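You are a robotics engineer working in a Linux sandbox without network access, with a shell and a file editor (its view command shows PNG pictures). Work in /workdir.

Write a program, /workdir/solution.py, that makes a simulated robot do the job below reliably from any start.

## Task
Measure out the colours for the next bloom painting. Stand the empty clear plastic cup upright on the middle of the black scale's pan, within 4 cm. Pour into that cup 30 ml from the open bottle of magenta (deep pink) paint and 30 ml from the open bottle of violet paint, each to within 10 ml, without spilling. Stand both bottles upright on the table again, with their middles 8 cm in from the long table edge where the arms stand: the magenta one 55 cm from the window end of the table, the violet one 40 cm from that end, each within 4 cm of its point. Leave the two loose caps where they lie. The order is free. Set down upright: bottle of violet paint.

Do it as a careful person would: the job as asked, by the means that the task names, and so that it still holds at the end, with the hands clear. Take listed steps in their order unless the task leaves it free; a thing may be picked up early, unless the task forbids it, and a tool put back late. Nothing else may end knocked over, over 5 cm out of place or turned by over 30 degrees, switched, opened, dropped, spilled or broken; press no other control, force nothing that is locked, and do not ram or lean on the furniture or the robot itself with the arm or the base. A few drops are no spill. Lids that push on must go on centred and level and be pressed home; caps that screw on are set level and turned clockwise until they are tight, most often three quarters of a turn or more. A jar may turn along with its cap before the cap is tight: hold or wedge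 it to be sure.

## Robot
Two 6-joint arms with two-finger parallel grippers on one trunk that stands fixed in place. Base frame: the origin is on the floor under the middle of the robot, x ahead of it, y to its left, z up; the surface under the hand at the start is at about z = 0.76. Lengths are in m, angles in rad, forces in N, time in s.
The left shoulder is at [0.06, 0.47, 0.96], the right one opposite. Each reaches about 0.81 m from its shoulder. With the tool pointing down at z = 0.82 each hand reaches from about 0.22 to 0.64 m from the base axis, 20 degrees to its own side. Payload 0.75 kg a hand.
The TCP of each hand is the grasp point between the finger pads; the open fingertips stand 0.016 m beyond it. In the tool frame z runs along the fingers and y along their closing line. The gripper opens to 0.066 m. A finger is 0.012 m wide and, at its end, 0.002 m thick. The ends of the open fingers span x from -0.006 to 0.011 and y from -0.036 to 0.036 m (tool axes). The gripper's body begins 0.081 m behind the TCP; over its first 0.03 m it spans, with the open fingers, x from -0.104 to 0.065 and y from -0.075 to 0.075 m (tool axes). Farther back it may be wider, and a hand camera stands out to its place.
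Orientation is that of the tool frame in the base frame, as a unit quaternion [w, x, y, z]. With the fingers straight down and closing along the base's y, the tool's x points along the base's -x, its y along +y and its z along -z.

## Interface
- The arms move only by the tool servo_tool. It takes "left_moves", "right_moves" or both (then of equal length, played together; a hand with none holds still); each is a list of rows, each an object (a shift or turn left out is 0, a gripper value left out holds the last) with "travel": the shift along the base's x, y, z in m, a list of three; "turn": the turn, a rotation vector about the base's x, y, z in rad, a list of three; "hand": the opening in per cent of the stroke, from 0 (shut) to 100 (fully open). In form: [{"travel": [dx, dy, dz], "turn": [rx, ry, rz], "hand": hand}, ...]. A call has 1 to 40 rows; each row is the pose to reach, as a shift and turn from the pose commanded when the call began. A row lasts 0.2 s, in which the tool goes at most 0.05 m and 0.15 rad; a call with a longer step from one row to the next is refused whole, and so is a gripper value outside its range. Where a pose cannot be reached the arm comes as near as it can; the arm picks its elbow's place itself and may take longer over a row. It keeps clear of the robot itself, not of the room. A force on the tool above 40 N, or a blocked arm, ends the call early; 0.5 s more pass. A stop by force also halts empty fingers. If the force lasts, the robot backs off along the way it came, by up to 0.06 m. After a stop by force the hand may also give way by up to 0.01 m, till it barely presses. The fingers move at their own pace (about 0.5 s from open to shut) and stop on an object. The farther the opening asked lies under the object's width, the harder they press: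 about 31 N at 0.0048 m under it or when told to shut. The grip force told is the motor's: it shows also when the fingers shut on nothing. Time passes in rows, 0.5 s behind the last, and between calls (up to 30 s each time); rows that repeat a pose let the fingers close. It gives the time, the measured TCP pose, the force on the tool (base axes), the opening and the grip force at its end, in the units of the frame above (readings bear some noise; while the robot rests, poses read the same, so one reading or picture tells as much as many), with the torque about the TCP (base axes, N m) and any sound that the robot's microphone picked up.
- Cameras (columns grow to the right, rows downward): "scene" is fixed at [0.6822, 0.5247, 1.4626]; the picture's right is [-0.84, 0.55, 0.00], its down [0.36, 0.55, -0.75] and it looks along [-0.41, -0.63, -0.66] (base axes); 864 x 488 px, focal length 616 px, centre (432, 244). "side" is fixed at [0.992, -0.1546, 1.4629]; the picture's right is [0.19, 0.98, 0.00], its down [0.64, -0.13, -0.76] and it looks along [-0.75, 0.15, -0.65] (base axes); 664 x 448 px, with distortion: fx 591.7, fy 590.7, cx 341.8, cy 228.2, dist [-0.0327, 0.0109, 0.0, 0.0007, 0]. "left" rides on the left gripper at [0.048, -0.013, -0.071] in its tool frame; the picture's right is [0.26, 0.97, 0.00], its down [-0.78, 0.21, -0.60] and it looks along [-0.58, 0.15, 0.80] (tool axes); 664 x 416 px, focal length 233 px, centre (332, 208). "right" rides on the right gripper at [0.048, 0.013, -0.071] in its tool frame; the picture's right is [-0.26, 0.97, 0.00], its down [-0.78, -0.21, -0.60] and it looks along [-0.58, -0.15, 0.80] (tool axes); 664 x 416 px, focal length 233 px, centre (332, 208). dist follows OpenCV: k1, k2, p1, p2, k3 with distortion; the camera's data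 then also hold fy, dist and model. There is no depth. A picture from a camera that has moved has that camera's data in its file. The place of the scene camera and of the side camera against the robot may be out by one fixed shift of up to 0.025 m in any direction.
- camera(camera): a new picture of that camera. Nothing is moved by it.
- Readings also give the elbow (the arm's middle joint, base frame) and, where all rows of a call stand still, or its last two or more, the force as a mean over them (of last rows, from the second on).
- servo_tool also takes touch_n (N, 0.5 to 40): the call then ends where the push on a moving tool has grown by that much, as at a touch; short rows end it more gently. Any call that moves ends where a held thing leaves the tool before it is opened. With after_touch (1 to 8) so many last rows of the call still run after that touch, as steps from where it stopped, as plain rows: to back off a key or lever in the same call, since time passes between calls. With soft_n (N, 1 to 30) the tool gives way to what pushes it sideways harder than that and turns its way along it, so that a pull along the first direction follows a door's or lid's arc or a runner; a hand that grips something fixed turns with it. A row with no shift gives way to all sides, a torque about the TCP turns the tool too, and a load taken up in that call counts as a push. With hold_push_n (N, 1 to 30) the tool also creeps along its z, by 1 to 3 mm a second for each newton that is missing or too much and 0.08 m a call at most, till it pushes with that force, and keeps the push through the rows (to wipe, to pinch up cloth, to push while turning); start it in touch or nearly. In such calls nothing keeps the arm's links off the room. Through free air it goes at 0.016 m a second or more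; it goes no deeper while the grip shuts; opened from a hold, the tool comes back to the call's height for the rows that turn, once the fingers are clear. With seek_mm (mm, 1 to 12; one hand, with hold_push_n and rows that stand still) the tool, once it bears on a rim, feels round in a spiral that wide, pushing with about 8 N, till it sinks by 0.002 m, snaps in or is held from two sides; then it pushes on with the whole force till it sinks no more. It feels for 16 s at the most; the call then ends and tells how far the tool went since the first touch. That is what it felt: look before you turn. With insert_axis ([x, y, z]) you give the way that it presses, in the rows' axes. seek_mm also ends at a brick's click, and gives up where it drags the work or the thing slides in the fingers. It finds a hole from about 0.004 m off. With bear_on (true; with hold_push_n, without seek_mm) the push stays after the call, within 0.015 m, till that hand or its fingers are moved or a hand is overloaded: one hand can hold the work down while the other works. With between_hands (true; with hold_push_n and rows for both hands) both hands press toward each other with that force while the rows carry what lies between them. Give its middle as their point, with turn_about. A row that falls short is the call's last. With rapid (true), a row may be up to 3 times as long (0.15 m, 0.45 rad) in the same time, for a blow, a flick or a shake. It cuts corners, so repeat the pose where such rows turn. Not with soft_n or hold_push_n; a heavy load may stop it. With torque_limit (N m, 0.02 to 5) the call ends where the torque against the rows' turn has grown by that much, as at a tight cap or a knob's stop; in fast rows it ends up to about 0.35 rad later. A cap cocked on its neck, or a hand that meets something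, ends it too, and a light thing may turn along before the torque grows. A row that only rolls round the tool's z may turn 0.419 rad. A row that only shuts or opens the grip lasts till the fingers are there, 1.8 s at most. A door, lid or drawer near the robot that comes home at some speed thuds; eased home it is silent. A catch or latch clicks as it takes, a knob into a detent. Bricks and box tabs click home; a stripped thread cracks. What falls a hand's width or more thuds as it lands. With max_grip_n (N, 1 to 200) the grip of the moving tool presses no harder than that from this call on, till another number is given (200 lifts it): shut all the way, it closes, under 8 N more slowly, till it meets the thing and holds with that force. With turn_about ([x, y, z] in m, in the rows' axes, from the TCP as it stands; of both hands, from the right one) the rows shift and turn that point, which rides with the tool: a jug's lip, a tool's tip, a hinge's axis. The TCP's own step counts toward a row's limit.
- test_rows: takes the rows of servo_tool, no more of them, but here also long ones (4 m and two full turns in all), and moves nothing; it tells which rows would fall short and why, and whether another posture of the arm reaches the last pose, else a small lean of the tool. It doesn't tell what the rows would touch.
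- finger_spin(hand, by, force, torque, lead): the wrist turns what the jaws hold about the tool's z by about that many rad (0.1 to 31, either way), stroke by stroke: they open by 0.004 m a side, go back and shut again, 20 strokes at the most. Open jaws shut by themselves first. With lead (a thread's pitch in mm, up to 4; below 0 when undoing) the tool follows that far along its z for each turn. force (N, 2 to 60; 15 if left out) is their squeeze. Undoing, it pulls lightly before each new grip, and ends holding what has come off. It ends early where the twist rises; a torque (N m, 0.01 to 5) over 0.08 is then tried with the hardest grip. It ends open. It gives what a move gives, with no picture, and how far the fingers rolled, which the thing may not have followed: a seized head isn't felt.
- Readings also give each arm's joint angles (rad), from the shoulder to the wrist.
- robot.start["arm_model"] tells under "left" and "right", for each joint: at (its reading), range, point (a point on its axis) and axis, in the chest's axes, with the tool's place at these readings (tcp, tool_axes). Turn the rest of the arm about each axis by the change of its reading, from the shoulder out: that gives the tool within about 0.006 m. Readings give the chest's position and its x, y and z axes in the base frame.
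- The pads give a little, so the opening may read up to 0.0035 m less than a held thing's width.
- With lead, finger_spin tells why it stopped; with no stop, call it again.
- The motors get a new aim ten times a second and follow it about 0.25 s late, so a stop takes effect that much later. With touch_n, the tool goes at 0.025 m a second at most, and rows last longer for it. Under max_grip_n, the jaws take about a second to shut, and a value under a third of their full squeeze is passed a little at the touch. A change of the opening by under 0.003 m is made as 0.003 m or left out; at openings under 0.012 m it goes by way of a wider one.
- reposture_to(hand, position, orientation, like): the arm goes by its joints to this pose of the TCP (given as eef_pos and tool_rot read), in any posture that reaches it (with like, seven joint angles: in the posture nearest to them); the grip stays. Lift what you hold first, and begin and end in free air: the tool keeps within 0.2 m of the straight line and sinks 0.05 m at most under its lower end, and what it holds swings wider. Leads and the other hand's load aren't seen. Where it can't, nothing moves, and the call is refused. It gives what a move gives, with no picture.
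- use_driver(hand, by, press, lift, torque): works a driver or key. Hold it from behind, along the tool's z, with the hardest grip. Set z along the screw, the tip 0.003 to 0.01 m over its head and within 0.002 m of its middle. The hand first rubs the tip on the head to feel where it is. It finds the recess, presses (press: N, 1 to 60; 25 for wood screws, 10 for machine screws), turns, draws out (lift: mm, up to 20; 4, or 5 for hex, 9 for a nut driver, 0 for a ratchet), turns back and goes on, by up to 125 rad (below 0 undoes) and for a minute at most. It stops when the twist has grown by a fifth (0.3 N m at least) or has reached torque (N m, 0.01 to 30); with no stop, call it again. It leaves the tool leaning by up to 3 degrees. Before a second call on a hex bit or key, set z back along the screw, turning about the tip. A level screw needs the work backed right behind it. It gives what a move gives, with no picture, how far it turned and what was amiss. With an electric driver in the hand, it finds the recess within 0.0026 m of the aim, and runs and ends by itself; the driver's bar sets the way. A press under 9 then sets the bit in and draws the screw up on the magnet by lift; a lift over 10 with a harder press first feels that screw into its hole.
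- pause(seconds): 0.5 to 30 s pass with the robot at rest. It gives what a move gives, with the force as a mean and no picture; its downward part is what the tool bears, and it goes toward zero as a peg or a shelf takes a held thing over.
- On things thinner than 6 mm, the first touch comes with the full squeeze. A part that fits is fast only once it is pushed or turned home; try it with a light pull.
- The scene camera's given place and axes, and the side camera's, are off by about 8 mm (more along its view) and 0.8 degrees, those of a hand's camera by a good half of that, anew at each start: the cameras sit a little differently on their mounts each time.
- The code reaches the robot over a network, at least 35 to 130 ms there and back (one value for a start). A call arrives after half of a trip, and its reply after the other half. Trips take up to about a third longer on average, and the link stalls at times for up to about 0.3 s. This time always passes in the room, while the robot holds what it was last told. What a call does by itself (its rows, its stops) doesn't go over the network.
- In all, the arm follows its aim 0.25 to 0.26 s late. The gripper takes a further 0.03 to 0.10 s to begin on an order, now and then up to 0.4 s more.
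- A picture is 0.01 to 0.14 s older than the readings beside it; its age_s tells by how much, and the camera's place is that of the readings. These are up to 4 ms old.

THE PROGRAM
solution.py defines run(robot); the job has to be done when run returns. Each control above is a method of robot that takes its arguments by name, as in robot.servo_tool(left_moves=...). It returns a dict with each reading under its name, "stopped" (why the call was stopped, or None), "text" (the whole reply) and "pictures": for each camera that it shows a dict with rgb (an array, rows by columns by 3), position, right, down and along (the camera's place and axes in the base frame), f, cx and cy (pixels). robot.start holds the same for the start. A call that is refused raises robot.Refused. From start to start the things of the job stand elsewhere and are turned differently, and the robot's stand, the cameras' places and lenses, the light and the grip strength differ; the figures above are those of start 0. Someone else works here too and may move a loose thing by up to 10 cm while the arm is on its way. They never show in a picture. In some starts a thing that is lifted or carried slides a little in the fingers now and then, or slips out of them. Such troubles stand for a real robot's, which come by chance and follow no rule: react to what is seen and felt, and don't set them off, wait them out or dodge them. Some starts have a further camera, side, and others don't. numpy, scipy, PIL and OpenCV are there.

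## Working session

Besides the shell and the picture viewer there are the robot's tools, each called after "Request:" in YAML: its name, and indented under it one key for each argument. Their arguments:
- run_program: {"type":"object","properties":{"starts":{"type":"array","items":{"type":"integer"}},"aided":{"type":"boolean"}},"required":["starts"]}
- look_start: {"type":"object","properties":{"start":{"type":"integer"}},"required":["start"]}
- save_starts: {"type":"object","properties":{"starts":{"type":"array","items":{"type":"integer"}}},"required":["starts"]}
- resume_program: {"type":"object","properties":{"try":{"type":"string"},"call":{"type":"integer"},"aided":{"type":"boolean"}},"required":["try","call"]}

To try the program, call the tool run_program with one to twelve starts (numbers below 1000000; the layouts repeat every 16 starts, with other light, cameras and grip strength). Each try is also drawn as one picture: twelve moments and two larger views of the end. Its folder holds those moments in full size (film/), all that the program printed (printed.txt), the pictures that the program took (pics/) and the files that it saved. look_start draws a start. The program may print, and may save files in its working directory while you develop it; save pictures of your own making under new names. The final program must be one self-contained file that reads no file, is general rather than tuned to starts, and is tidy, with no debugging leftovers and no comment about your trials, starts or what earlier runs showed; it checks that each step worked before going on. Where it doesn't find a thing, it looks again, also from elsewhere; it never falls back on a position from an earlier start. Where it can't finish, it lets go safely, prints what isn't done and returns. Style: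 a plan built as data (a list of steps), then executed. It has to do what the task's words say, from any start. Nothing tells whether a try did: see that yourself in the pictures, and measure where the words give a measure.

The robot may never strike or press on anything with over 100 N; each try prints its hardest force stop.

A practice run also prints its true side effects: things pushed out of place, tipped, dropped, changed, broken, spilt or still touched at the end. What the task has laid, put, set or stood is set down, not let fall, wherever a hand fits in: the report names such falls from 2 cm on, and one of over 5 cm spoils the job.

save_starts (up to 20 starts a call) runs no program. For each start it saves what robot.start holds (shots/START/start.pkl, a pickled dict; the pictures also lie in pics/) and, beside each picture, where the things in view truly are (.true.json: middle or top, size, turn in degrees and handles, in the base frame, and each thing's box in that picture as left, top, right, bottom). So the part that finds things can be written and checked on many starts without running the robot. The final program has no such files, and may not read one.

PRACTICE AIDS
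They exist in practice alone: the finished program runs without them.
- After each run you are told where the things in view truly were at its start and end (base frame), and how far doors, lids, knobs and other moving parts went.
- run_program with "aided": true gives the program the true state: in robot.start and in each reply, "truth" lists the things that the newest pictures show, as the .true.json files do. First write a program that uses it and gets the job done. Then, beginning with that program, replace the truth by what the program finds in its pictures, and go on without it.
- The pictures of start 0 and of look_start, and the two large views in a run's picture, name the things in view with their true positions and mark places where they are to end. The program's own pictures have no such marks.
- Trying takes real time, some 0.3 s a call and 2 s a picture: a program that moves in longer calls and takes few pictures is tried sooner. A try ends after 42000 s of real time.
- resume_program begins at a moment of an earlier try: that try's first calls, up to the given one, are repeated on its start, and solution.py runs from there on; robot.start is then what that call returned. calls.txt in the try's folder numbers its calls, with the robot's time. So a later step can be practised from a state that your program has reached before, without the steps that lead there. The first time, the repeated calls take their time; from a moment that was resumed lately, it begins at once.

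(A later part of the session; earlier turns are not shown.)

```bash
cd /workdir && cat src/p4.py
```

```text
# ----------------------------------------------------------- moving the arms

FRICTION = np.array([0.003, 0.019, 0.0074, 0.003, 0.004, 0.003])    # rad by which a moving joint trails its order
SAG = np.array([0, 0.049, 0.010, 0.044, 0.029, 0])                  # rad for each metre of the hand's lever
BOTTLE_SAG = np.array([0, 0.005, 0.005, 0.018, 0.017, 0])
STRAIGHT_WRIST = 0.3                                 # nearer to straight than this, the servo cannot steer the wrist


def between(a, b, shares):
    shares = np.asarray(shares)[:, None]
    return Pose(a.p + shares * (b.p - a.p), turn(shares * turn_vector(b.R @ a.R.T)) @ a.R)


def distance_and_angle(a, b):
    return np.linalg.norm(b.p - a.p, axis=-1), np.linalg.norm(turn_vector(b.R @ np.swapaxes(a.R, -1, -2)), axis=-1)


class Arm:
    """One arm, steered by its joint angles with allowance for their friction and sag."""

    def __init__(self, robot, hand, readings):
        self.robot, self.hand, self.readings = robot, hand, readings
        self.order = self.goal = self.joints
        self.lead, self.trim = np.zeros(6), np.zeros(6)
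        self.in_step = False                         # whether order is what the robot itself holds as commanded
        self.load = None                             # the name of the thing held
        self.grasp = self.first_grasp = None         # its pose in the tool's frame: now, and when it was taken

    @property
    def joints(self):
        return joints_of(self.readings, self.hand)

    @property
    def pose(self):
        return tool_pose(self.readings, self.hand)

    @property
    def opening(self):
        return self.readings[self.hand + "_opening"]

    def spheres(self):
        return whole_arm_spheres(self.hand, self.joints, self.opening)

    def call(self, control, **arguments):
        try:
            reply = control(**arguments)
        except self.robot.Refused as refusal:
            raise Trouble(f"the {self.hand} arm refused a move: {refusal}")
        self.readings.update(reply)
        if reply["stopped"] or "out of reach" in reply["text"]:
            self.order = self.goal = self.joints
            self.in_step = False
            raise Trouble(f"the {self.hand} arm stopped short: {reply['stopped'] or 'out of reach'}")

    def send(self, orders, opening=None, limits=(0.045, 0.14), **options):
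        """Plays the joint orders as rows of the servo, splitting any step that is too long for one row."""
        steps = [self.order]
        for order in orders:
            distance, angle = distance_and_angle(forward(self.hand, steps[-1]), forward(self.hand, order))
            steps += list(np.linspace(steps[-1], order, int(max(distance / limits[0], angle / limits[1])) + 2)[1:])
        for first in range(1, len(steps), 40):
            base, poses = forward(self.hand, self.order), forward(self.hand, np.array(steps[first:first + 40]))
            rows = [{"travel": (p - base.p).tolist(), "turn": turn_vector(R @ base.R.T).tolist()}
                    for p, R in zip(*poses)]
            if opening is not None:
                rows[0]["hand"] = opening
            self.order = steps[first:first + 40][-1]
            self.call(self.robot.servo_tool, **{self.hand + "_moves": rows}, **options)

    def order_for(self, joints):
        self.lead = np.clip(self.lead + (joints - self.goal) / 0.002, -1, 1)
        self.goal = joints
        levers = (forward(self.hand, joints + 0.001 * np.eye(6)).p[:, 2] - forward(self.hand, joints).p[2]) / 0.001
        return joints + levers * (SAG + BOTTLE_SAG * (self.load in PAINTS)) + FRICTION * self.lead + self.trim

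    def follow(self, path, pace=1.0, opening=None):
        """Eases along a path of joint angles from where the arm is; pace 1 is 0.04 m or 0.12 rad a row at most."""
        if not np.isfinite(path).all() or np.abs(np.diff(path, axis=0)).max() > 1:
            raise Trouble(f"the {self.hand} arm cannot follow the way")
        distance, angle = distance_and_angle(forward(self.hand, path[:-1]), forward(self.hand, path[1:]))
        lengths = np.max([distance / 0.04, angle / 0.12, np.abs(np.diff(path, axis=0)).max(1) / 0.2], axis=0) / pace
        run = np.concatenate([[0], np.cumsum(lengths + 1e-9)])
        count = int(run[-1]) + 4
        at = np.cumsum(np.minimum(np.minimum(np.arange(1, count + 1), np.arange(count, 0, -1)), 4))
        self.goal = path[0]
        rows = np.column_stack([np.interp(at / at[-1] * run[-1], run, joint) for joint in path.T])
        self.send([self.order_for(joints) for joints in rows], opening)
        self.trim = np.clip(self.trim + 0.4 * (self.goal - self.joints) * (np.abs(self.lead) > 0.99), -0.025, 0.025)

    def swing(self, target, opening=None):
        """Takes the empty hand to the target angles along a straight line of the joints."""
        if not self.in_step:
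            self.reposture(self.joints)
        start = self.joints
        if start[4] * target[4] < 0:
            bends = np.sign(start[4]) * STRAIGHT_WRIST * np.array([1, -1])
            shares = np.clip((bends - start[4]) / (target[4] - start[4]), 0, 1)
            before, after = start + shares[:, None] * (target - start)
            self.follow(np.linspace(start, before, 20), opening=opening)
            self.reposture(after)
        self.follow(np.linspace(self.joints, target, 20), opening=opening)

    def reposture(self, joints):
        self.order = self.order_for(joints)
        pose = forward(self.hand, self.order)
        quaternion = np.roll(Rotation.from_matrix(pose.R).as_quat(), 1)
        self.call(self.robot.reposture_to, hand=self.hand, position=pose.p.tolist(), orientation=quaternion.tolist(),
                  like=np.insert(self.order, 2, 0).tolist())
        self.in_step = True

    def line(self, target, pace=0.4):
        self.follow(backward(self.hand, between(self.pose, target, np.linspace(0, 1, 20)), self.joints[4]), pace)

    def reach(self, target, pace=0.4):
        """Goes straight to the target and makes good what friction leaves over."""
        for _ in range(3):
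            self.line(target, pace)
            distance, angle = distance_and_angle(self.pose, target)
            if distance < 0.005 and angle < 0.035:
                break

    def roll(self, angle, per_row=0.4):
        """Turns the hand about its own axis with the last joint alone."""
        self.send([self.order_for(self.goal + np.eye(6)[5] * SIDE[self.hand] * angle)], limits=(0.045, per_row))

    def grip(self, opening, force=200):
        self.send([self.order] * 3, opening, max_grip_n=force)

    def touch_down(self, height):
        """Lowers the load, which hangs about that high, till the arm stays behind its goal because the load bears."""
        self.line(shifted(self.pose, -UP * max(height - 0.012, 0.004)), 0.25)
        start, lags = forward(self.hand, self.goal), []
        for depth in np.arange(0, 0.06, 0.004):
            goal = backward(self.hand, shifted(start, -UP * depth), self.joints[4])
            if depth:
                self.send([self.order_for(goal)])
            lags.append(self.pose.p[2] - forward(self.hand, goal).p[2])
            if lags[-1] > min(min(lags), 0.003) + 0.007:
                return
        raise Trouble(f"the {self.load} found nothing to stand on")


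# ------------------------------------------------------------------ planning

LOW_THINGS, CLUTTER = 0.02, 0.055                    # heights over the table: scale and caps, tools that lie about
BETWEEN_ARMS = 0.025                                 # further room, as neither arm is quite where it is read
CUP_SPHERES = np.array([[0, 0, 0.028, 0.034], [0, 0, 0.052, 0.038]])
BOTTLE_SPHERES = np.array([[0, 0, 0.024, 0.029], [0, 0, 0.06, 0.027], [0, 0, 0.098, 0.028], [0, 0, 0.135, 0.017]])
LOAD_SPHERES = {"cup": CUP_SPHERES, **dict.fromkeys(PAINTS, BOTTLE_SPHERES)}
Room = namedtuple("Room", "floor wall posts spheres")


def gaps(room, spheres):
    """How far each sphere stays from everything in the room."""
    x, y, z, radius = np.moveaxis(spheres, -1, 0)
    beside = np.hypot(x[..., None] - room.posts[:, 0], y[..., None] - room.posts[:, 1]) - room.posts[:, 2]
    posts = np.hypot(np.maximum(beside, 0), np.maximum(z[..., None] - room.posts[:, 3], 0)).min(-1)
    others = np.linalg.norm(spheres[..., None, :3] - room.spheres[:, :3], axis=-1) - room.spheres[:, 3]
    others = others.min(-1, initial=1.0) - BETWEEN_ARMS
    platform = np.hypot(np.maximum(x - PLATFORM_FRONT, 0), np.maximum(z - PLATFORM_TOP, 0))
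    return np.min([z - room.floor, y - room.wall, posts, others, platform], axis=0) - radius


def margins(hand, joints, room, opening, load=None, may_straighten=False):
    """How much is to spare in each respect at each posture: 1 is plenty and 0 is nothing."""
    spheres = arm_spheres(hand, joints, opening)
    if load is not None:
        spheres = np.concatenate([spheres, moved_spheres(forward(hand, joints), load)], axis=-2)
    bend = np.abs(joints[..., 4:5])
    parts = [(gaps(room, spheres) - 0.005) / 0.035, np.minimum(joints - JOINT_LOW, JOINT_HIGH - joints) / 0.3 - 0.2,
             (joints[..., 2:3] - 0.55) / 0.4, (1.85 - bend) / 0.3, (bend - STRAIGHT_WRIST) / 0.3 + 2 * may_straighten]
    return np.nan_to_num(np.concatenate(parts, axis=-1), nan=-9)


def strain(spare):
    """How awkward each posture is; 100 and more where it cannot be taken."""
    return (np.clip(1 - spare, 0, None) ** 2).sum(-1) + 100 * (spare.min(-1) < 0)


def is_free(hand, joints, room, opening, load=None):
    """Whether a posture can be taken without touching anything, however near to the table it comes."""
    return margins(hand, joints, room._replace(floor=TABLE_Z), opening, load).min() > -0.15


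def easiest_way(ways, spare_of):
    """Of paths of joint angles that share their ends, the one that is short and has most to spare."""
    best, least = None, math.inf
    for way in ways:
        steps = np.linalg.norm(np.diff(way, axis=0) * [1.5, 1.5, 1.2, 0.5, 0.7, 0.4], axis=1)
        if steps.max() < 0.5 and steps.sum() < least:
            spare = spare_of(way)
            cost = (steps * (1 + strain(np.maximum(spare, 0))[1:])).sum()
            if cost < least and (spare >= np.minimum(np.minimum(spare[0], spare[-1]) - 0.1, 0)).all():
                best, least = way, cost
    return best


def swing_way(arm, target, room):
    """A way for the empty hand: straight lines of the joints, by one point between."""
    start, random = arm.joints, np.random.default_rng(0)
    detours = random.normal(size=(200, 6)) * np.linspace(0, 0.7, 200)[:, None] * [0.6, 0.6, 0.6, 1, 1, 1]
    middles = [q for q in (start + target) / 2 + detours if abs(q[4]) > STRAIGHT_WRIST + 0.1]
    middles += [start + share * (target - start) for share in (0.02, 0.98)]
    ways = [np.vstack([np.linspace(start, q, 20), np.linspace(q, target, 20)[1:]]) for q in middles[::-1]]
    way = easiest_way(ways, lambda way: margins(arm.hand, way, room, FULL_OPENING, may_straighten=True))
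    if way is None:
        raise Trouble(f"there is no free way for the {arm.hand} hand")
    return [target] if np.abs(way[19] - np.linspace(start, target, 51)).max(1).min() < 0.08 else [way[19], target]


def carry_way(arm, target, room):
    """A way for the loaded hand: straight lines of the tool by one pose between, with the load never tipped far."""
    start, random, shares = arm.pose, np.random.default_rng(0), np.linspace(0, 1, 20)
    halfway = between(start, target, [0.5])
    ways = []
    for spread in np.linspace(0, 1, 200):
        x, y, z, yaw = random.normal(size=4) * spread * [0.09, 0.09, 0.09, 0.7]
        middle = Pose(halfway.p[0] + [x, y, abs(z)], about(2, yaw) @ halfway.R[0])
        legs = Pose(*map(np.concatenate, zip(between(start, middle, shares), between(middle, target, shares[1:]))))
        uprightness = (legs.R @ arm.grasp.R)[:, 2, 2]
        if uprightness.min() > min(uprightness[0], uprightness[-1]) - 0.02:
            ways.append(backward(arm.hand, legs, arm.joints[4]))
    load = moved_spheres(arm.grasp, LOAD_SPHERES[arm.load])
    way = easiest_way(ways, lambda way: margins(arm.hand, way, room, arm.opening, load))
    if way is None or not is_free(arm.hand, way[-1], room, arm.opening, load):
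        raise Trouble(f"there is no free way to carry the {arm.load}")
    return way


def pointing(yaw, pitch):
    """The tool's axes when it points that way, pitched down, with the fingers side by side."""
    return about(2, yaw) @ about(1, pitch) @ WRIST_TO_TOOL
```

```bash
cd /workdir && cat src/p2.py
```

```text
# ------------------------------------------------------------------- vision


class View:
    """One picture as a pinhole camera, with the layers in which outlines are sought."""

    def __init__(self, name, picture):
        self.name = name
        self.blockers = np.zeros((0, 4))             # spheres that stand in the way
        self.tool, self.opening = None, 0.0          # of the hand that carries the camera, if any
        self.covers = []                             # that hand's fingers, as polygons in the picture
        axes = np.column_stack([picture[k] for k in ("right", "down", "along")])
        self.pose = Pose(np.array(picture["position"], float), Rotation.from_matrix(axes).as_matrix())
        self.focal = np.array([picture["f"], picture.get("fy") or picture["f"]], float)
        self.centre = np.array([picture["cx"], picture["cy"]], float) - 0.5
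        rgb = np.ascontiguousarray(picture["rgb"])
        if picture.get("dist") is not None:
            K = np.array([[self.focal[0], 0, self.centre[0]], [0, self.focal[1], self.centre[1]], [0, 0, 1]])
            distortion = np.array(picture["dist"], float)
            maps = cv2.initUndistortRectifyMap(K, distortion, None, K, rgb.shape[1::-1], cv2.CV_32FC1)
            rgb = cv2.remap(rgb, *maps, cv2.INTER_LINEAR, borderMode=cv2.BORDER_REPLICATE)
        self.rgb, self.size, self._layers = rgb, np.array(rgb.shape[1::-1]), {}

    def white(self):
        """The colour of the table and walls in this picture."""
        px = self.rgb[::4, ::4].reshape(-1, 3).astype(np.float32) + 1
        high, low = px.max(1), px.min(1)
        pale = px[(low > 0.7 * high) & (high < 252)]
        pale = pale if len(pale) > 50 else px
        level = pale.sum(1)
        return np.median(pale[level >= np.percentile(level, 80)], axis=0)

    def layer(self, name):
        if name not in self._layers:
            r, g, b = cv2.split(self.rgb.astype(np.float32) / self.white())
            if name == "grey":
                image = (r + g + b) / 3
            elif name == "pale":
                image = np.maximum(np.minimum(np.minimum(r, g), b) - 0.4, 0)
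            else:
                hue = np.degrees(np.arctan2(cv2.blur(b - g, (3, 3)), cv2.blur(r - g, (3, 3))))
                image = np.maximum(b - g, 0) * np.interp(hue, PAINT_HUES[name], [0, 1, 1, 0]).astype(np.float32)
            self._layers[name] = image
        return self._layers[name]

    def project(self, points):
        c = (points - self.pose.p) @ self.pose.R
        return c[..., :2] / np.maximum(c[..., 2:], 1e-3) * self.focal + self.centre

    def shows(self, pixels, border=3):
        return ((pixels >= border) & (pixels <= self.size - 1 - border)).all(-1)

    def sample(self, layer, pixels):
        flat = np.clip(pixels, -1, 2000).astype(np.float32).reshape(-1, pixels.shape[-2], 2)
        values = cv2.remap(self.layer(layer), flat, None, cv2.INTER_LINEAR, borderMode=cv2.BORDER_REPLICATE)
        return values.reshape(pixels.shape[:-1])

    def hidden(self, points):
        """Which points lie behind the robot's plate, an arm or the camera's own fingers."""
        eye = self.pose.p
        share = (PLATFORM_TOP - eye[2]) / np.minimum(points[:, 2] - eye[2], -1e-6)
        behind = (share > 0) & (share < 1) & (eye[0] + share * (points[:, 0] - eye[0]) < PLATFORM_FRONT + 0.02)
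        for polygon in self.covers:
            past_pads = np.abs((points - self.tool.p) @ self.tool.R[:, 1]) > self.opening / 2 + 0.004
            behind |= (depth_inside(polygon, self.project(points)) > 0) & (past_pads | (self.opening < 0.03))
        return behind | (sight_gaps(eye, points, self.blockers) < 0)


def convex_outline(pixels):
    return pixels[cv2.convexHull(pixels.astype(np.float32), returnPoints=False)[:, 0]]


def depth_inside(polygon, pixels):
    """How far the pixels lie inside a convex polygon; negative outside."""
    normals = unit(np.roll(polygon, -1, axis=0) - polygon)[:, ::-1] * [1, -1]
    return ((polygon * normals).sum(1) - pixels @ normals.T).min(-1)


def sight_gaps(eye, points, spheres):
    """By how much the lines of sight from one eye or many to the points miss the spheres."""
    rays, to_centres = points - eye[..., None, :], spheres[:, :3] - eye[..., None, :]
    along = unit(rays) @ np.swapaxes(to_centres, -1, -2)
    miss = np.sqrt(np.maximum((to_centres ** 2).sum(-1)[..., None, :] - along ** 2, 0)) - spheres[:, 3]
    between = (along > 0) & (along < np.linalg.norm(rays, axis=-1)[..., None])
    return np.where(between, miss, 1.0).min(-1, initial=1.0)


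CELL = 0.04                                          # the side of the squares in which the table is searched
SLIDE_COSTS = (0, 0.012, 0.02), (0, 0.05, 0.14)      # a slide, and the gain in score that tells it from mere glare
PAINT_HUES = {"magenta": (7, 14, 38, 46), "violet": (38, 48, 84, 96)}   # degrees in the (R - G, B - G) plane

# A part is a convex body or, if open, a line with its inside on the left. Its outline shows in one layer:
# sign 1 where the inside is higher there, -1 where it is lower; contrast is a plain step. Sign 0 is for
# clear plastic, which dims a pale ground, though never to black, and greys a dark one.
Part = namedtuple("Part", "points layer sign contrast count closed", defaults=(True,))
Outline = namedtuple("Outline", "part points normals")
Sighting = namedtuple("Sighting", "view name pose points pixels normals score")


def rings(profile):
    angles = np.linspace(0, 2 * math.pi, 36, endpoint=False)
    return np.array([[r * math.cos(a), r * math.sin(a), z] for r, z in profile for a in angles])


def slab(length, width, corner, heights, centre=(0, 0)):
    arc = rings([(corner, z) for z in heights])
    reach = np.array([length / 2 - corner, width / 2 - corner, 0])
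    return arc + np.where(arc >= 0, reach, -reach) + [centre[0], centre[1], 0]


def bottle_shape(colour, foot=((0.0235, 0), (BOTTLE_RADIUS, 0.003))):
    body = rings([*foot, (BOTTLE_RADIUS, 0.112), (0.0225, 0.1185), (0.0135, 0.128)])
    neck = rings([(0.012, 0.128), (0.012, BOTTLE_HEIGHT)])
    return [Part(body, colour, 1, 0.07, 56), Part(neck, colour, 1, 0.07, 20)]


SHAPES = {
    "magenta": bottle_shape("magenta"),
    "violet": bottle_shape("violet"),
    "cup": [Part(rings([(CUP_FOOT, 0), (CUP_RIM, CUP_HEIGHT)]), "grey", 0, 0.07, 64)],
    "scale": [Part(slab(*SCALE_SIZE[:2], 0.02, (0.004, SCALE_SIZE[2])), "grey", -1, 0.2, 48),
              Part(slab(*DISPLAY_SIZE, 0.0001, DISPLAY[2:], DISPLAY[:2]), "grey", 1, 0.15, 24)],
    "edge": [Part(np.array([[0, y, 0], [0, y + 0.2, 0]]), "pale", 1, 0.15, 10, False)
             for y in np.arange(-0.5, 0.4, 0.2)],
}
TOPS = {"cup": SHAPES["cup"], **{paint: bottle_shape(paint, [(BOTTLE_RADIUS, LABEL_TOP)]) for paint in PAINTS}}


def fingertip_shape(hand, opening):
    """The silhouettes of both fingertips in the hand's own camera."""
    parts = []
    for side in (-1, 1):
        outer = [0.0035, 0.0127, -0.022] if side == SIDE[hand] else [0.003, 0.0152, -0.022]
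        front, back = np.array([0.0088, opening / 2 - 0.0007, 0.016]), np.array([-0.0021, opening / 2, 0.016])
        line = np.array([front + outer, front, back, back + [-0.0065, 0, -0.035]]) * [1, side, 1]
        parts.append(Part(line[::-side], "grey", -1, 0.15, 36, False))
    return parts


def outlines(view, parts, pose):
    """Evenly spread points on the silhouette of each part, with their outward normals in the picture."""
    found, hulls = [], []
    for part in parts:
        world = placed(pose, part.points)
        if ((world - view.pose.p) @ view.pose.R[:, 2]).min() < 0.015:
            continue
        pixels = view.project(world)
        order = np.arange(len(pixels))
        if part.closed:
            order = cv2.convexHull(pixels.astype(np.float32), returnPoints=False)[:, 0]
            order = np.append(order, order[0])
        steps = np.diff(pixels[order], axis=0)
        run = np.concatenate([[0], np.cumsum(np.linalg.norm(steps, axis=1) + 1e-9)])
        at = np.interp((np.arange(part.count) + 0.5) / part.count * run[-1], run, np.arange(len(run)))
        i = at.astype(int)
        points = part.points[order[i]] + (at - i)[:, None] * (part.points[order[i + 1]] - part.points[order[i]])
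        found.append(Outline(part, points, unit(steps[i])[:, ::-1] * [1, -1]))
        hulls.append(pixels[order[:-1]])
    visible = []
    for own, (part, points, normals) in enumerate(found):
        world = placed(pose, points)
        keep = ~view.hidden(world)
        for other, hull in enumerate(hulls):
            if other != own and part.closed and found[other].part.sign == part.sign:
                keep &= depth_inside(hull, view.project(world)) < -1
        if keep.any():
            visible.append(Outline(part, points[keep], normals[keep]))
    return visible


def step_strength(part, inside, outside):
    step = (inside - outside) / part.contrast
    if part.sign:
        return step * part.sign
    step = np.where(outside > 0.55, -step, np.where(outside < 0.25, step, np.abs(step)))
    return step * np.clip((inside / np.maximum(outside, 0.01) - 0.35) / 0.1, 0, 1)


def outline_scores(view, parts, pose, shifts, gap=2.0):
    """How much of the outline shows (0 to 1) when the thing is shifted by each of the shifts."""
    total, count = np.zeros(len(shifts)), np.zeros(len(shifts))
    for part, points, normals in outlines(view, parts, pose):
        pixels = view.project(placed(pose, points) + shifts[:, None])
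        seen = view.shows(pixels)
        tangents = normals[:, ::-1] * [1, -1]
        inside, outside, before, after = (view.sample(part.layer, pixels + gap * way)
                                          for way in (-normals, normals, tangents, -tangents))
        if part.layer in PAINTS:
            inside, outside, before, after = np.minimum([inside, outside, before, after], 1.3 * part.contrast)
        crossing = np.maximum(np.abs(before - after) / part.contrast - 0.6, 0)
        strength = step_strength(part, inside, outside) - 0.5 * crossing
        total += (np.clip(strength, -0.5, 1) * seen).sum(1)
        count += seen.sum(1)
    return total / np.maximum(count, 0.6 * sum(part.count for part in parts))


def edge_matches(view, parts, pose, reach):
    """For the outline's points, the nearest clear edge within reach pixels: points, pixels and normals."""
    matches = [(np.zeros((0, 3)), np.zeros((0, 2)), np.zeros((0, 2)))]
    offsets = np.arange(-reach - 2, reach + 2.1, 0.5)
    for part, points, normals in outlines(view, parts, pose):
        pixels = view.project(placed(pose, points))
        line = pixels[:, None] + offsets[:, None] * normals[:, None]
        tangents = (normals[:, ::-1] * [1, -1])[:, None]
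        profile = sum(view.sample(part.layer, line + k * tangents) for k in (-1, 0, 1)) / 3
        profile = gaussian_filter1d(profile, 1.2, axis=1)
        strength = step_strength(part, profile[:, :-6], profile[:, 6:])
        middle = strength[:, 1:-1]
        peaks = (middle >= strength[:, :-2]) & (middle > strength[:, 2:]) & (middle > 0.4)
        merit = peaks * np.sqrt(np.clip(middle, 0, 4)) * np.exp(-0.5 * (offsets[4:-4] / reach) ** 2)
        best, rows = merit.argmax(1), np.arange(len(points))
        before, top, after = (strength[rows, best + k] for k in range(3))
        offset = offsets[best + 4] + 0.25 * (before - after) / np.minimum(before - 2 * top + after, -1e-6)
        edges = pixels + offset[:, None] * normals
        good = (merit.max(1) > 0) & view.shows(edges) & view.shows(pixels)
        matches.append((points[good], edges[good], normals[good]))
    return [np.concatenate(column) for column in zip(*matches)]


def doubt(xy=0.0, z=0.0, tilt=0.0, yaw=0.0):
    """Standard deviations of a pose (turn, then shift); tilt and yaw are in degrees."""
    return np.maximum([math.radians(tilt), math.radians(tilt), math.radians(yaw), xy, xy, z], 1e-6)


def adjust(sightings, things, cameras=None, rounds=6, start=None):
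    """Poses of things and cameras that best explain the sightings.

    things maps names and cameras maps views to (expected pose, doubt); other views count as exact."""
    priors = {**things, **(cameras or {})}
    poses = {key: pose for key, (pose, _) in priors.items()}
    poses.update(start or {})
    slot = {key: slice(6 * k, 6 * k + 6) for k, key in enumerate(priors)}
    sigma = np.concatenate([spread for _, spread in priors.values()])
    for k in range(rounds):
        H = np.eye(len(sigma))
        g = np.concatenate([np.concatenate([turn_vector(poses[key].R @ pose.R.T), poses[key].p - pose.p])
                            for key, (pose, _) in priors.items()]) / sigma
        for s in sightings:
            thing, camera = poses[s.name], poses.get(s.view, s.view.pose)
            world = placed(thing, s.points)
            c = (world - camera.p) @ camera.R
            depth = np.maximum(c[:, 2:], 1e-3)
            error = ((c[:, :2] / depth * s.view.focal + s.view.centre - s.pixels) * s.normals).sum(1)
            pull = s.normals * s.view.focal / depth
            pull = np.column_stack([pull, -(pull * c[:, :2] / depth).sum(1)]) @ camera.R.T
            J = np.zeros((len(world), len(sigma)))
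            J[:, slot[s.name]] = np.hstack([np.cross(world - thing.p, pull), pull])
            if s.view in slot:
                J[:, slot[s.view]] = -np.hstack([np.cross(world - camera.p, pull), pull])
            J *= sigma
            weight = 0.5 / (1 + (error / (1.2 * 1.6 ** max(rounds - 3 - k, 0))) ** 2)
            H += J.T @ (J * weight[:, None])
            g += J.T @ (error * weight)
        change = -np.linalg.solve(H, g) * sigma
        for key, part in slot.items():
            poses[key] = Pose(poses[key].p + change[part][3:], turn(change[part][:3]) @ poses[key].R)
    return poses


def fit(view, name, pose, spread, reaches=(7, 4, 2.5), parts=None):
    """Settles a thing's outline on the edges in one picture."""
    parts = parts or SHAPES[name]
    prior = {name: (pose, spread)}
    for reach in reaches:
        sighting = Sighting(view, name, pose, *edge_matches(view, parts, pose, reach), 0.0)
        pose = adjust([sighting], prior, rounds=4, start={name: pose})[name]
    points, pixels, normals = edge_matches(view, parts, pose, 2)
    score = float(outline_scores(view, parts, pose, np.zeros((1, 3)), 1.5)[0])
    return Sighting(view, name, pose, points, pixels, normals, score)


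def grid(*ticks):
    return np.stack(np.meshgrid(*ticks, indexing="ij"), axis=-1).reshape(-1, len(ticks))


def ticks(half, step):
    count = int(half / step + 0.5)
    return step * np.arange(-count, count + 1)


def best_fits(view, name, hits, spread, keep, parts=None):
    """Fits the best few of the hits (score, pose) and gives the sightings, best first."""
    found = []
    for score, pose in sorted(hits, key=lambda hit: -hit[0])[:keep]:
        if score > 0.12:
            reach = np.clip(0.007 * view.focal[0] / np.linalg.norm(pose.p - view.pose.p), 5, 12)
            found.append(fit(view, name, pose, spread, (reach, 0.6 * reach, 2.5), parts))
    return sorted(found, key=lambda sighting: -sighting.score)


def search(view, name, guesses, spread):
    """Sightings of a thing that stands within half a cell of any of the guesses."""
    hits = []
    for pose in guesses:
        if any(view.shows(view.project(placed(pose, part.points)), -20).any() for part in SHAPES[name]):
            pixel = np.linalg.norm(pose.p - view.pose.p) / view.focal[0]
            step = ticks(CELL / 2, float(np.clip(3 * pixel, 0.002, 0.004)))
            shifts = grid(step, step, [0])
            scores = outline_scores(view, SHAPES[name], pose, shifts)
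            hits.append((scores.max(), shifted(pose, shifts[scores.argmax()])))
    return best_fits(view, name, hits, spread, keep=6)


def track(view, name, guess, radius, spread, parts=None):
    """Sightings of a thing that is within radius of the guess in any direction."""
    parts = parts or SHAPES[name]
    ray = placed(guess, parts[0].points).mean(0) - view.pose.p
    across = unit(np.cross(view.pose.R[:, 1], ray))
    pixel = np.linalg.norm(ray) / view.focal[0]
    step = ticks(radius, max(2.5 * pixel, radius / 12))
    sideways = grid(step, step) @ np.array([across, np.cross(unit(ray), across)])
    hits = [(1.0, guess)]
    for depth in ticks(radius, 0.07 * np.linalg.norm(ray)):
        shifts = sideways + depth * unit(ray)
        scores = outline_scores(view, parts, guess, shifts, 0.8 * (step[1] - step[0]) / pixel)
        hits.append((scores.max(), shifted(guess, shifts[scores.argmax()])))
    return best_fits(view, name, hits, spread, keep=3, parts=parts)


def between_fingers(view, name, grasp, play):
    """The score and the pose in the tool's frame of a thing that slides and swivels on the pads, with play across."""
    sinking, sideways, gap = (0.058, 0.004, 5) if name in PAINTS else (0.014, 0.012, 2.5)
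    axis, across = grasp.R[:, 2], np.array([0.0, 1.0, 0.0])
    steps = grid(np.arange(-sinking, 0.015, 0.002), ticks(play, 0.002), ticks(sideways, 0.002))
    shifts, swivels = steps @ np.array([axis, across, np.cross(axis, across)]), np.radians(ticks(16, 4))
    poses = [chain(view.tool, swivelled(grasp, swivel)) for swivel in swivels]
    scores = np.array([outline_scores(view, TOPS[name], pose, shifts @ view.tool.R.T, gap) for pose in poses])
    merits = scores - np.interp(np.linalg.norm(shifts, axis=1), *SLIDE_COSTS) - 0.4 * np.abs(swivels)[:, None]
    weights = np.exp((merits - merits.max()) / 0.015)
    weights /= weights.sum()
    return scores.flat[merits.argmax()], shifted(swivelled(grasp, weights.sum(1) @ swivels), weights.sum(0) @ shifts)


def cells(pose, radius):
    step = ticks(radius, CELL)
    return [shifted(pose, shift) for shift in grid(step, step, [0]) if np.linalg.norm(shift) <= radius + CELL / 2]


def end_lines(view, edge, places):
    """How clearly a dark line runs across the table at each of the places along its edge."""
    points = placed(edge, grid(np.linspace(0.015, 0.15, 12), places, [0]))
    pixels = view.project(points)
    seen = view.shows(pixels) & ~view.hidden(points) & ((points - view.pose.p) @ view.pose.R[:, 2] > 0)
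    grey = np.where(seen, view.sample("grey", pixels), np.nan).reshape(12, -1)
    grey = gaussian_filter1d(grey, 1, axis=1)
    valley = np.minimum(np.roll(grey, 7, axis=1), np.roll(grey, -7, axis=1)) - grey
    return np.median(np.nan_to_num(valley), axis=0)


FONT = """
 ++###+  |   +++   |  +###+  |  +###+  |    +++  | ++++++  |  +###+  |+######+ |  +###+  |  +##+   |         |
 +#####+ | +###+   | ###+##+ | ###+##+ |    ###  | ######+ | +#####+ |++++++## | ###+##+ | ###+##+ |         |
+##  +#+ |+#+##+   | ##   ## |+##   ## |   ####  | ##      | ##   ++ |     +#+ |+##   ## |+##   ## |         |
+#+   ## |   +#+   |      ## |      ## |  +#+##  |+#+      | #+      |     ##  |+#+   ## |+#+   ## | +###++#+|
+#+   ##+|   +#+   |     +## |     ##+ |  #+ ##  |+##+##+  |+#+ ++   |    ##+  | ##+ ##+ |+#+   ##+| ##+ +###|
##+   ##+|   +#+   |    +##+ |   ###+  | ##  ##  |+######+ |+######+ |    ##   | +#####  | ##  +##+| ##   +##|
##+   ##+|   +#+   |   +##+  |   +###+ |+#   ##  | +    ## |+##   ## |   ##+   | ##+ +#+ | +######+|+##    ##|
+#+   ##+|   +#+   |  +##    |      ## |##   ##+ |      ## |+#+   ##+|   ##    |+#+   ## |   ++ ## |+##    ##|
+##   ## |   +#+   | +##     |++    ##+|########+|      ## | ##   ## |  +#+    |##+   ##+|      ## | ##   +##|
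 ##++##+ |   +#+   | ##+     |+##  +## |     ##+ |+#+  +## | ##+  ## |  ##+    |+#+   ## | #+  +#+ | ##+  +##|
 +#####+ |+####### |+#######+| ######+ |     ##  | ######  | +#####+ |  ##+    | ######+ | +####+  | +###+###|
  ++++   | +++++++ |++++++++ |  +++++  |     ++  |  ++++   |   ++++  |  ++     |  +++++  |  ++++   |      +##|
"""
FONT_DOT, FONT_TOP = 0.00131, 0.0098                 # a dot's size; the text's top, from the display's middle


@lru_cache
def display_texts():
    """The display's look for each weight in grams at several blurs, as vectors to correlate with."""
    dots = np.array([[max(" +#".find(c), 0) / 2 for c in line] for line in FONT.strip("\n").split("\n")], np.float32)
    glyphs = [np.kron(dots[:, k:k + 9], np.ones((2, 2))) for k in range(0, dots.shape[1], 10)]
    texts = []
    for grams in range(150):
        text = np.hstack([glyphs[int(digit)] for digit in str(grams)] + [np.zeros((24, 10)), glyphs[10]])
        text = np.pad(text, ((0, 0), ((84 - text.shape[1]) // 2,) * 2))
        texts.append([cv2.GaussianBlur(text, (0, 0), blur, borderType=cv2.BORDER_CONSTANT).ravel()
                      for blur in (1.2, 2, 3)])
    return unit(np.array(texts) - np.mean(texts, axis=-1, keepdims=True)).astype(np.float32)


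def read_display(view, scale):
    """How well each whole number of grams matches the display (-1 to 1)."""
    scale = fit(view, "scale", scale, doubt(0.004, 0.003, 1, 1), (4, 2), SHAPES["scale"][1:]).pose
    rows, columns = FONT_TOP - (np.arange(30) - 2.5) * FONT_DOT / 2, (44.5 - np.arange(90)) * FONT_DOT / 2
    patch = view.sample("grey", view.project(placed(scale, DISPLAY + grid(rows, columns, [0])))).reshape(30, 90)
    ink = 1 - patch / np.maximum(cv2.blur(cv2.dilate(patch, np.ones((11, 11))), (9, 9)), 0.05)
    windows = sliding_window_view(ink, (24, 84)).reshape(-1, 24 * 84)
    return (display_texts() @ unit(windows - windows.mean(1, keepdims=True)).T).max(axis=(1, 2))
```

```bash
cd /workdir && cat src/p3.py src/p1.py; cat dev/t38.py; cat dev/t35.py
```

```text
# ------------------------------------------------------------------ the map

SURE = {"scale": 0.5, "cup": 0.55, "magenta": 0.42, "violet": 0.42, "edge": 0.45}     # least scores of outlines
UNLABELLED = 0.58                                    # under this score, a bottle's label may hide much of its outline
STAYED = 0.016                                       # a thing seen this near to its known place has not moved
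LEGIBLE, PLAIN = 0.8, 0.88                           # matches of the display with a weight
WORK_AREA = grid(np.arange(0.22, 0.6, CELL), np.arange(-0.46, 0.56, CELL))
END_GAP = 0.01                                       # the dark line lies this far past the table's end, at the wall
SWIVELS = np.radians([-30, -15, 0, 15, 30])
HAND_DOUBT = doubt(0.008, 0.008, 2.5, 2.5)           # of a hand, against its readings
FIXED_DOUBT, TRUED_DOUBT = doubt(0.018, 0.018, 0.8, 0.8), doubt(0.002, 0.002, 0.1, 0.1)


class Eyes:
    """The cameras, and the map of where the things are."""

    def __init__(self, robot, arms):
        self.robot, self.arms = robot, arms
        self.fixed = [camera for camera in robot.start["pictures"] if camera not in SIDE]
        self.where, self.trued, self.corner = {}, {}, None
        self.mount, self.mount_errors = {}, {hand: [] for hand in SIDE}

    def view(self, camera):
        view = View(camera, self.robot.camera(camera=camera)["pictures"][camera])
        view.blockers = np.vstack([arm.spheres() for arm in self.arms.values() if arm.hand != camera])
        view.pose = self.trued.get(camera, view.pose)
        if camera in SIDE:
            arm = self.arms[camera]
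            self.mount.setdefault(camera, chain(inverse(arm.pose), view.pose))
            view.tool = chain(view.pose, inverse(self.mount[camera]))
            if arm.opening > 0.9 * FULL_OPENING and len(self.mount_errors[camera]) < 8:
                self.check_mount(view, arm)
            view.pose, view.opening = chain(view.tool, self.camera_in_tool(camera)), arm.opening
            view.covers = [convex_outline(view.project(placed(view.tool, hull)))
                           for hull in both_fingers(FINGER_HULL, arm.opening)]
        return view

    def check_mount(self, view, arm):
        """Notes how far the camera sits off its given place, from where it sees the open fingertips."""
        parts, step = fingertip_shape(arm.hand, arm.opening), ticks(0.012, 0.002)
        shifts = grid(step, step, step) @ view.tool.R.T
        scores = outline_scores(view, parts, view.tool, shifts, 3) - 300 * (shifts ** 2).sum(1)
        seen = fit(view, "fingers", shifted(view.tool, shifts[scores.argmax()]), doubt(0.01, 0.01), parts=parts)
        if seen.score > 0.5:
            self.mount_errors[arm.hand].append((view.tool.p - seen.pose.p) @ view.tool.R)

    def camera_in_tool(self, hand):
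        return shifted(self.mount[hand], np.median(self.mount_errors[hand] or [np.zeros(3)], axis=0))

    def is_held(self, name):
        return any(arm.load == name for arm in self.arms.values())

    def stands(self, name):
        return name in self.where and not self.is_held(name)

    def inside_scale(self, pose):
        """How far a place lies inside the scale's outline; negative outside."""
        if "scale" not in self.where:
            return -1.0
        return (np.array(SCALE_SIZE[:2]) / 2 - np.abs(chain(inverse(self.where["scale"]), pose).p[:2])).min()

    def has_room(self, name, pose):
        """Whether a cup or a bottle could stand there, beside what has been found before it."""
        if name not in LOOSE:
            return True
        bottles = [self.where[other] for other in PAINTS if other != name and self.stands(other)]
        return abs(self.inside_scale(pose)) > 0.01 and all(apart(bottle, pose) > 0.05 for bottle in bottles)

    def settled(self, name, pose):
        """The pose of a thing that stands at this place, on the table or on the scale."""
        height = TABLE_Z + (PAN[2] if name in LOOSE and self.inside_scale(pose) > 0 else 0)
        return standing(*pose.p[:2], height, math.atan2(pose.R[1, 0], pose.R[0, 0]))

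    def place_of(self, sighting):
        """Where the line of sight puts a thing, given what it stands on."""
        if self.is_held(sighting.name):
            return sighting.pose
        middle = placed(sighting.pose, SHAPES[sighting.name][0].points).mean(0)
        ray, rise = middle - sighting.view.pose.p, self.settled(sighting.name, sighting.pose).p[2] - sighting.pose.p[2]
        return self.settled(sighting.name, shifted(sighting.pose, ray * rise / min(ray[2], -0.05)))

    def freedom(self, name, view=None):
        """How far a thing's pose may give way to its outline: in the map, or as one untrued camera sees it."""
        yaw = 0 if name in LOOSE else 10
        if self.is_held(name):
            return doubt(0.02, 0.02, 4, 4)
        return doubt(0.05, 0, 0, yaw) if view is None else doubt(0.03, 0.015, 3, yaw)

    def camera_doubt(self, view):
        if view.tool:
            return HAND_DOUBT
        return TRUED_DOUBT if view.name in self.trued else FIXED_DOUBT

    def searches(self, name):
        """Ever wider sets of places at which to seek a thing."""
        if name == "edge":
            yield [standing(x, 0, yaw=yaw) for x in np.arange(0.18, 0.4, CELL) for yaw in np.radians(ticks(6, 1))]
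            return
        if name in self.where:
            yield cells(self.where[name], 0.12)
        for yaw in [0] + (sorted(range(-168, 181, 12), key=abs)[1:] if name == "scale" else []):
            yield [standing(x, y, yaw=math.radians(yaw)) for x, y in WORK_AREA]

    def agreed(self, sightings):
        """The sure sightings, one of each view, that agree best about a thing's place."""
        sure = [s for s in sightings if s.score >= SURE[s.name]]
        places = [self.place_of(s) for s in sure]
        best = []
        for centre in places:
            near = [s for s, place in zip(sure, places) if self.disagreement(s.name, centre, place) < 0.05]
            near = list({s.view: s for s in sorted(near, key=lambda s: s.score)}.values())
            best = max(best, near, key=lambda group: sum(s.score - SURE[s.name] + 0.02 for s in group))
        return best

    @staticmethod
    def disagreement(name, a, b):
        """How far two places of a thing differ; the table's edge has no place along itself."""
        return np.linalg.norm(chain(inverse(a), b).p * [1, name != "edge", 1])

    def near(self, name, views, guess):
        """Sightings round a guess; it takes two cameras to tell that a standing cup or bottle has been shifted."""
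        def stayed(sighting):
            return name not in LOOSE or self.is_held(name) or apart(self.place_of(sighting), guess) < STAYED

        radius = 0.045 if self.is_held(name) else 0.03
        sightings = [s for view in views for s in track(view, name, guess, radius, self.freedom(name, view))]
        found = self.agreed(sightings)
        return found if sum(not stayed(s) for s in found) >= 2 else self.agreed(list(filter(stayed, sightings)))

    def expect_load(self, arm, views):
        """Puts a held bottle on the map where the readings say, swivelled on the pads as the cameras see it."""
        guesses = {swivel: chain(arm.pose, swivelled(arm.grasp, swivel)) for swivel in SWIVELS}
        merits = {swivel: sum(s.score - 0.3 for s in self.near(arm.load, views, guess)) - 0.5 * abs(swivel)
                  for swivel, guess in guesses.items()}
        self.where[arm.load] = guesses[max(merits, key=merits.get)]

    def find(self, name, views, witnesses):
        """Sightings of a thing at its known place or else at a new one, on which that many cameras must agree."""
        if name in self.where:
            found = self.near(name, views, self.where[name])
            if found or self.is_held(name):
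                return found
        for guesses in self.searches(name):
            guesses = [self.settled(name, guess) for guess in guesses]
            found = [s for view in views for s in search(view, name, guesses, self.freedom(name, view))]
            found = self.agreed([s for s in found if self.has_room(name, self.place_of(s))])
            if len(found) >= (witnesses if name in LOOSE else 1):
                return found
        return []

    def locate(self, names, views, witnesses=2):
        """Brings the map up to date from these pictures and gives the names that were not seen."""
        cameras = {view: (view.pose, self.camera_doubt(view)) for view in views}
        things, sightings = {}, []

        def settle():
            poses = adjust(sightings, things, cameras, start={view: view.pose for view in views})
            self.where.update({name: poses[name] for name in things})
            for view in views:
                view.pose = poses[view]

        for name in names:
            found = self.find(name, views, witnesses)
            if found:
                expected = self.where[name] if self.is_held(name) else self.place_of(max(found, key=lambda s: s.score))
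                things[name] = (expected, self.freedom(name))
                sightings += found
                settle()
        if things:
            closer = doubt(0.004, 0.002, 0.5, 0.5)
            sightings = [fit(view, name, self.where[name], closer, (4, 2.5)) for view in views for name in things]
            sightings = [s for s in sightings if s.score >= SURE[s.name] - 0.1]
            settle()
        return [name for name in names if name not in {s.name for s in sightings}]

    def measure_table(self, views):
        """Finds the corner between the long edge and the window end, and keeps the fixed cameras as trued."""
        edge, places = self.where["edge"], np.arange(-0.9, -0.3, 0.002)
        lines = sum(gaussian_filter1d(np.clip(end_lines(view, edge, places), 0, 0.08), 2) for view in views)
        if lines.max() > 0.015:
            self.corner = shifted(edge, edge.R[:, 1] * (places[lines.argmax()] + END_GAP))
            self.trued = {view.name: view.pose for view in views if not view.tool}

    def true_tool(self, view):
        """Where a hand truly is, going by its camera's place once that is trued."""
        return chain(view.pose, inverse(self.camera_in_tool(view.name)))

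    def seen_ahead(self, arm, name, expected):
        """The pose in the tool's frame of a thing that the hand is closing in on, or None."""
        view, spread = self.view(arm.hand), doubt(0.02, 0.02, 5)
        found = track(view, name, expected, 0.03, spread)
        if name in PAINTS and all(s.score < UNLABELLED for s in found):
            found += track(view, name, expected, 0.03, spread, TOPS[name])
        found = [s for s in found if s.score >= SURE[name] - 0.1]
        return chain(inverse(view.tool), max(found, key=lambda s: s.score).pose) if found else None


class Gauge:
    """The scale's display, as one camera that stands still sees it."""

    def __init__(self, eyes, cameras):
        """Takes the first of the cameras in which the digits are plain, or else the best."""
        self.eyes, self.last, self.tare, best = eyes, None, 0, 0
        for camera in cameras:
            view = eyes.view(camera)
            for pose in self.scale_poses(view):
                match = read_display(view, pose).max()
                if match > best:
                    best, self.camera, self.scale = match, camera, pose
            if best >= PLAIN:
                break
        if best < LEGIBLE:
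            raise Trouble("cannot read the scale")

    def scale_poses(self, view):
        freedom = self.eyes.freedom("scale", view)
        for sighting in track(view, "scale", self.eyes.where["scale"], 0.045, freedom):
            pose = fit(view, "scale", sighting.pose, freedom).pose
            yield pose
            yield fit(view, "scale", pose, doubt(0.02, 0.02, 3, 3), parts=SHAPES["scale"][1:]).pose

    def grams(self):
        """The weight shown, less the tare; of digits that look alike, those win that follow on from the last."""
        for _ in range(3):
            matches = read_display(self.eyes.view(self.camera), self.scale)
            if matches.max() >= LEGIBLE - 0.03:
                if self.last is not None:
                    matches[max(self.last - 3, 0):self.last + 10] += 0.015
                self.last = int(matches.argmax())
                if self.last < self.tare / 2:
                    raise Trouble("the cup is no longer on the scale")
                return self.last - self.tare
        raise Trouble("cannot read the scale any more")

    def steady_grams(self):
        """The weight once it has stood for longer than a jolt to the scale lasts."""
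        readings = []
        while len(readings) < 3 or (np.ptp(readings[-3:]) > 0 and len(readings) < 11):
            self.eyes.robot.pause(seconds=0.5)
            readings.append(self.grams())
        return int(np.median(readings[-5:]))
"""Stand the cup on the scale, weigh two paints into it and put the bottles in their places."""
import contextlib
import math
from collections import namedtuple
from functools import lru_cache

import cv2
import numpy as np
from numpy.lib.stride_tricks import sliding_window_view
from scipy.ndimage import gaussian_filter1d
from scipy.spatial.transform import Rotation

# ------------------------------------------------------------------ the job

PAINTS = ("violet", "magenta")
LOOSE = (*PAINTS, "cup")
DOSE, SHORTFALL = 35, 7                              # grams in 30 ml of paint, and by how many a dose may fall short
FROM_EDGE, FROM_END = 0.08, {"magenta": 0.55, "violet": 0.40}
PLACE_TOLERANCE = 0.022                              # a thing farther than this from its place is set down anew
TABLE_Z = 0.76
SCALE_SIZE = (0.22, 0.17, 0.018)
PAN = np.array([0.018, 0.0, SCALE_SIZE[2]])          # in the scale's frame: x runs away from the display
DISPLAY = np.array([-0.086, 0.0, SCALE_SIZE[2]])
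DISPLAY_SIZE = (0.025, 0.061)
CUP_HEIGHT, CUP_RIM, CUP_FOOT = 0.071, 0.036, 0.025
BOTTLE_HEIGHT, BOTTLE_RADIUS, LABEL_TOP = 0.148, 0.0255, 0.076
UP = np.array([0.0, 0.0, 1.0])


class Trouble(Exception):
    """A step cannot be finished."""


# ----------------------------------------------------------------- geometry

Pose = namedtuple("Pose", "p R")


def turn(vector):
    return Rotation.from_rotvec(vector).as_matrix()


def turn_vector(R):
    return Rotation.from_matrix(R).as_rotvec()


def about(axis, angles):
    """Rotation matrices about the x (0), y (1) or z (2) axis."""
    i, j = (axis + 1) % 3, (axis + 2) % 3
    R = np.zeros(np.shape(angles) + (3, 3))
    R[..., axis, axis] = 1
    R[..., i, i] = R[..., j, j] = np.cos(angles)
    R[..., j, i] = np.sin(angles)
    R[..., i, j] = -R[..., j, i]
    return R


def unit(v):
    return v / np.maximum(np.linalg.norm(v, axis=-1, keepdims=True), 1e-9)


def standing(x, y, z=TABLE_Z, yaw=0.0):
    return Pose(np.array([x, y, z], float), about(2, yaw))


def placed(pose, points):
    return pose.p + np.asarray(points) @ pose.R.T


def chain(a, b):
    return Pose(a.p + (a.R @ b.p[..., None])[..., 0], a.R @ b.R)


def inverse(a):
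    return Pose(-a.R.T @ a.p, a.R.T)


def shifted(pose, shift):
    return Pose(pose.p + shift, pose.R)


def swivelled(grasp, angle):
    """A pose in the tool's frame, turned about the line along which the fingers close."""
    return chain(Pose(np.zeros(3), about(1, angle)), grasp)


def apart(a, b):
    """The level distance between two poses."""
    return np.linalg.norm((a.p - b.p)[:2])


def tool_pose(reading, hand):
    w, x, y, z = reading[hand + "_tool_rot"]
    return Pose(np.array(reading[hand + "_eef_pos"], float), Rotation.from_quat([x, y, z, w]).as_matrix())


src=open('/workdir/dev/t10.py').read(); exec(src[:src.index('between_fingers=lambda')])
class FR:
    def __init__(s,i): s.start=start(i)
J=Job(FR(12)); T=truth(12); J.where.update({k:v for k,v in T.items() if k!='table'}); J.eyes.corner=T['table']; J.where['cup']=J.goal('cup')
for a in J.arms.values(): J.retire(a)
arm,hold=J.choose_hold('violet'); print(arm.hand,'pitch',math.degrees(math.asin(-hold.R[2,2])),hold.p)
D='/workdir/runs/035_start412/pics/'
v0=View('right',J.robot.start['pictures']['right']); mount=chain(inverse(tool_pose(J.robot.start,'right')),v0.pose)
def view(n,op):
    v=View('right',pic(D+f'{n:03d}_right.png')); v.tool=chain(v.pose,inverse(mount)); v.opening=op
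    v.covers=[convex_outline(v.project(placed(v.tool,h))) for h in both_fingers(FINGER_HULL,op)]; return v
import types
for f in sorted(glob.glob(D+'0[0-6]*_right.png'))[1:9]:
    n=int(os.path.basename(f)[:3]); J.eyes.check_mount(view(n,.066),types.SimpleNamespace(hand='right',opening=.066))
J.eyes.mount['right']=mount; print('mount',np.median(J.eyes.mount_errors['right'],axis=0)*1e3)
view0=view
def view(n,op):
    v=view0(n,op); v.pose=chain(v.tool,J.eyes.camera_in_tool('right'))
    v.covers=[convex_outline(v.project(placed(v.tool,h))) for h in both_fingers(FINGER_HULL,op)]; return v
ims=[]
sc,g=between_fingers(view(72,.066),'violet',inverse(hold),.012); g=shifted(g,-(g.p-inverse(hold).p)*[0,1,0]); first=g
arm.load='violet'
def rep(n,sc,g):
    h=inverse(g); print(n,round(sc,2),'hold',(h.p*1e3).round(),'pitch',round(math.degrees(math.asin(-h.R[2,2]))),'goal',J.stances(arm,'violet',J.goal('violet'),h).min().round(1),'from',J.stances(arm,'violet',T['violet'],h).min().round(1))
rep(72,sc,g)
for n in (72,75,77,82,85,90):
    v=view(n,.05 if n>72 else .066); sc,g=between_fingers(v,'violet',first,.004); rep(n,sc,g)
    ims.append(cv2.resize(draw(v,[Sighting(v,'violet',chain(v.tool,g),[],[],[],0)],2,False,shapes=TOPS),(520,326)))
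cv2.imwrite('/workdir/dev/m1.png',np.vstack([np.hstack(ims[:3]),np.hstack(ims[3:])])); sys.exit()
print('feasibility by pitch (rows) and hold height (cols)')
for p in (6,10,14,18,22,26,34,42,50,58):
    print(p,[round(J.stances(arm,'violet',J.goal('violet'),Pose(np.array([0,0,z]),pointing(0,math.radians(p)))).min()) for z in (.05,.056,.062,.07,.08,.09,.11)])
# per-view cup sightings in a run without log: RUN:START sx sy cx cy files...
exec(open('/workdir/dev/common.py').read())
D=glob.glob('/workdir/runs/%03d_start%s'%(int(sys.argv[1].split(':')[0]),sys.argv[1].split(':')[1]))[0]+'/pics/'
sx,sy,cx,cy=map(float,sys.argv[2:6]); S=standing(sx,sy); C=standing(cx,cy,TABLE_Z+PAN[2]); ims=[]
for n in sys.argv[6:]:
    f=glob.glob(D+n+'_*.png')[0]; v=View(f.split('_')[-1][:-4],pic(f))
    s=track(v,'scale',S,0.045,doubt(.03,.015,3,10))
    if s and s[0].score>.4:
        P=adjust([s[0]],{'scale':(S,doubt())},{v:(v.pose,doubt(.018,.018,2,2))}); v.pose=P[v]
    fs=track(v,'cup',C,0.03,doubt(.03,.015,3,0))
    def pl(s):
        mid=placed(s.pose,SHAPES['cup'][0].points).mean(0); ray=mid-v.pose.p
        return ((s.pose.p+ray*(C.p[2]-s.pose.p[2])/min(ray[2],-.05)-C.p)*1e3).round()[:2]
    print(n,v.name,'scale',s and round(s[0].score,2),[(round(x.score,2),pl(x).tolist(),round((x.pose.p-C.p)[2]*1e3)) for x in fs],'true',round(fit(v,'cup',C,doubt(.004,.002,.5,.5),(4,2.5)).score,2))
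    if fs: ims.append(cv2.resize(draw(v,fs[:1]),(380,380)))
while len(ims)%4: ims.append(ims[0]*0)
cv2.imwrite('/workdir/dev/m1.png',np.vstack([np.hstack(ims[i:i+4]) for i in range(0,len(ims),4)]))
```

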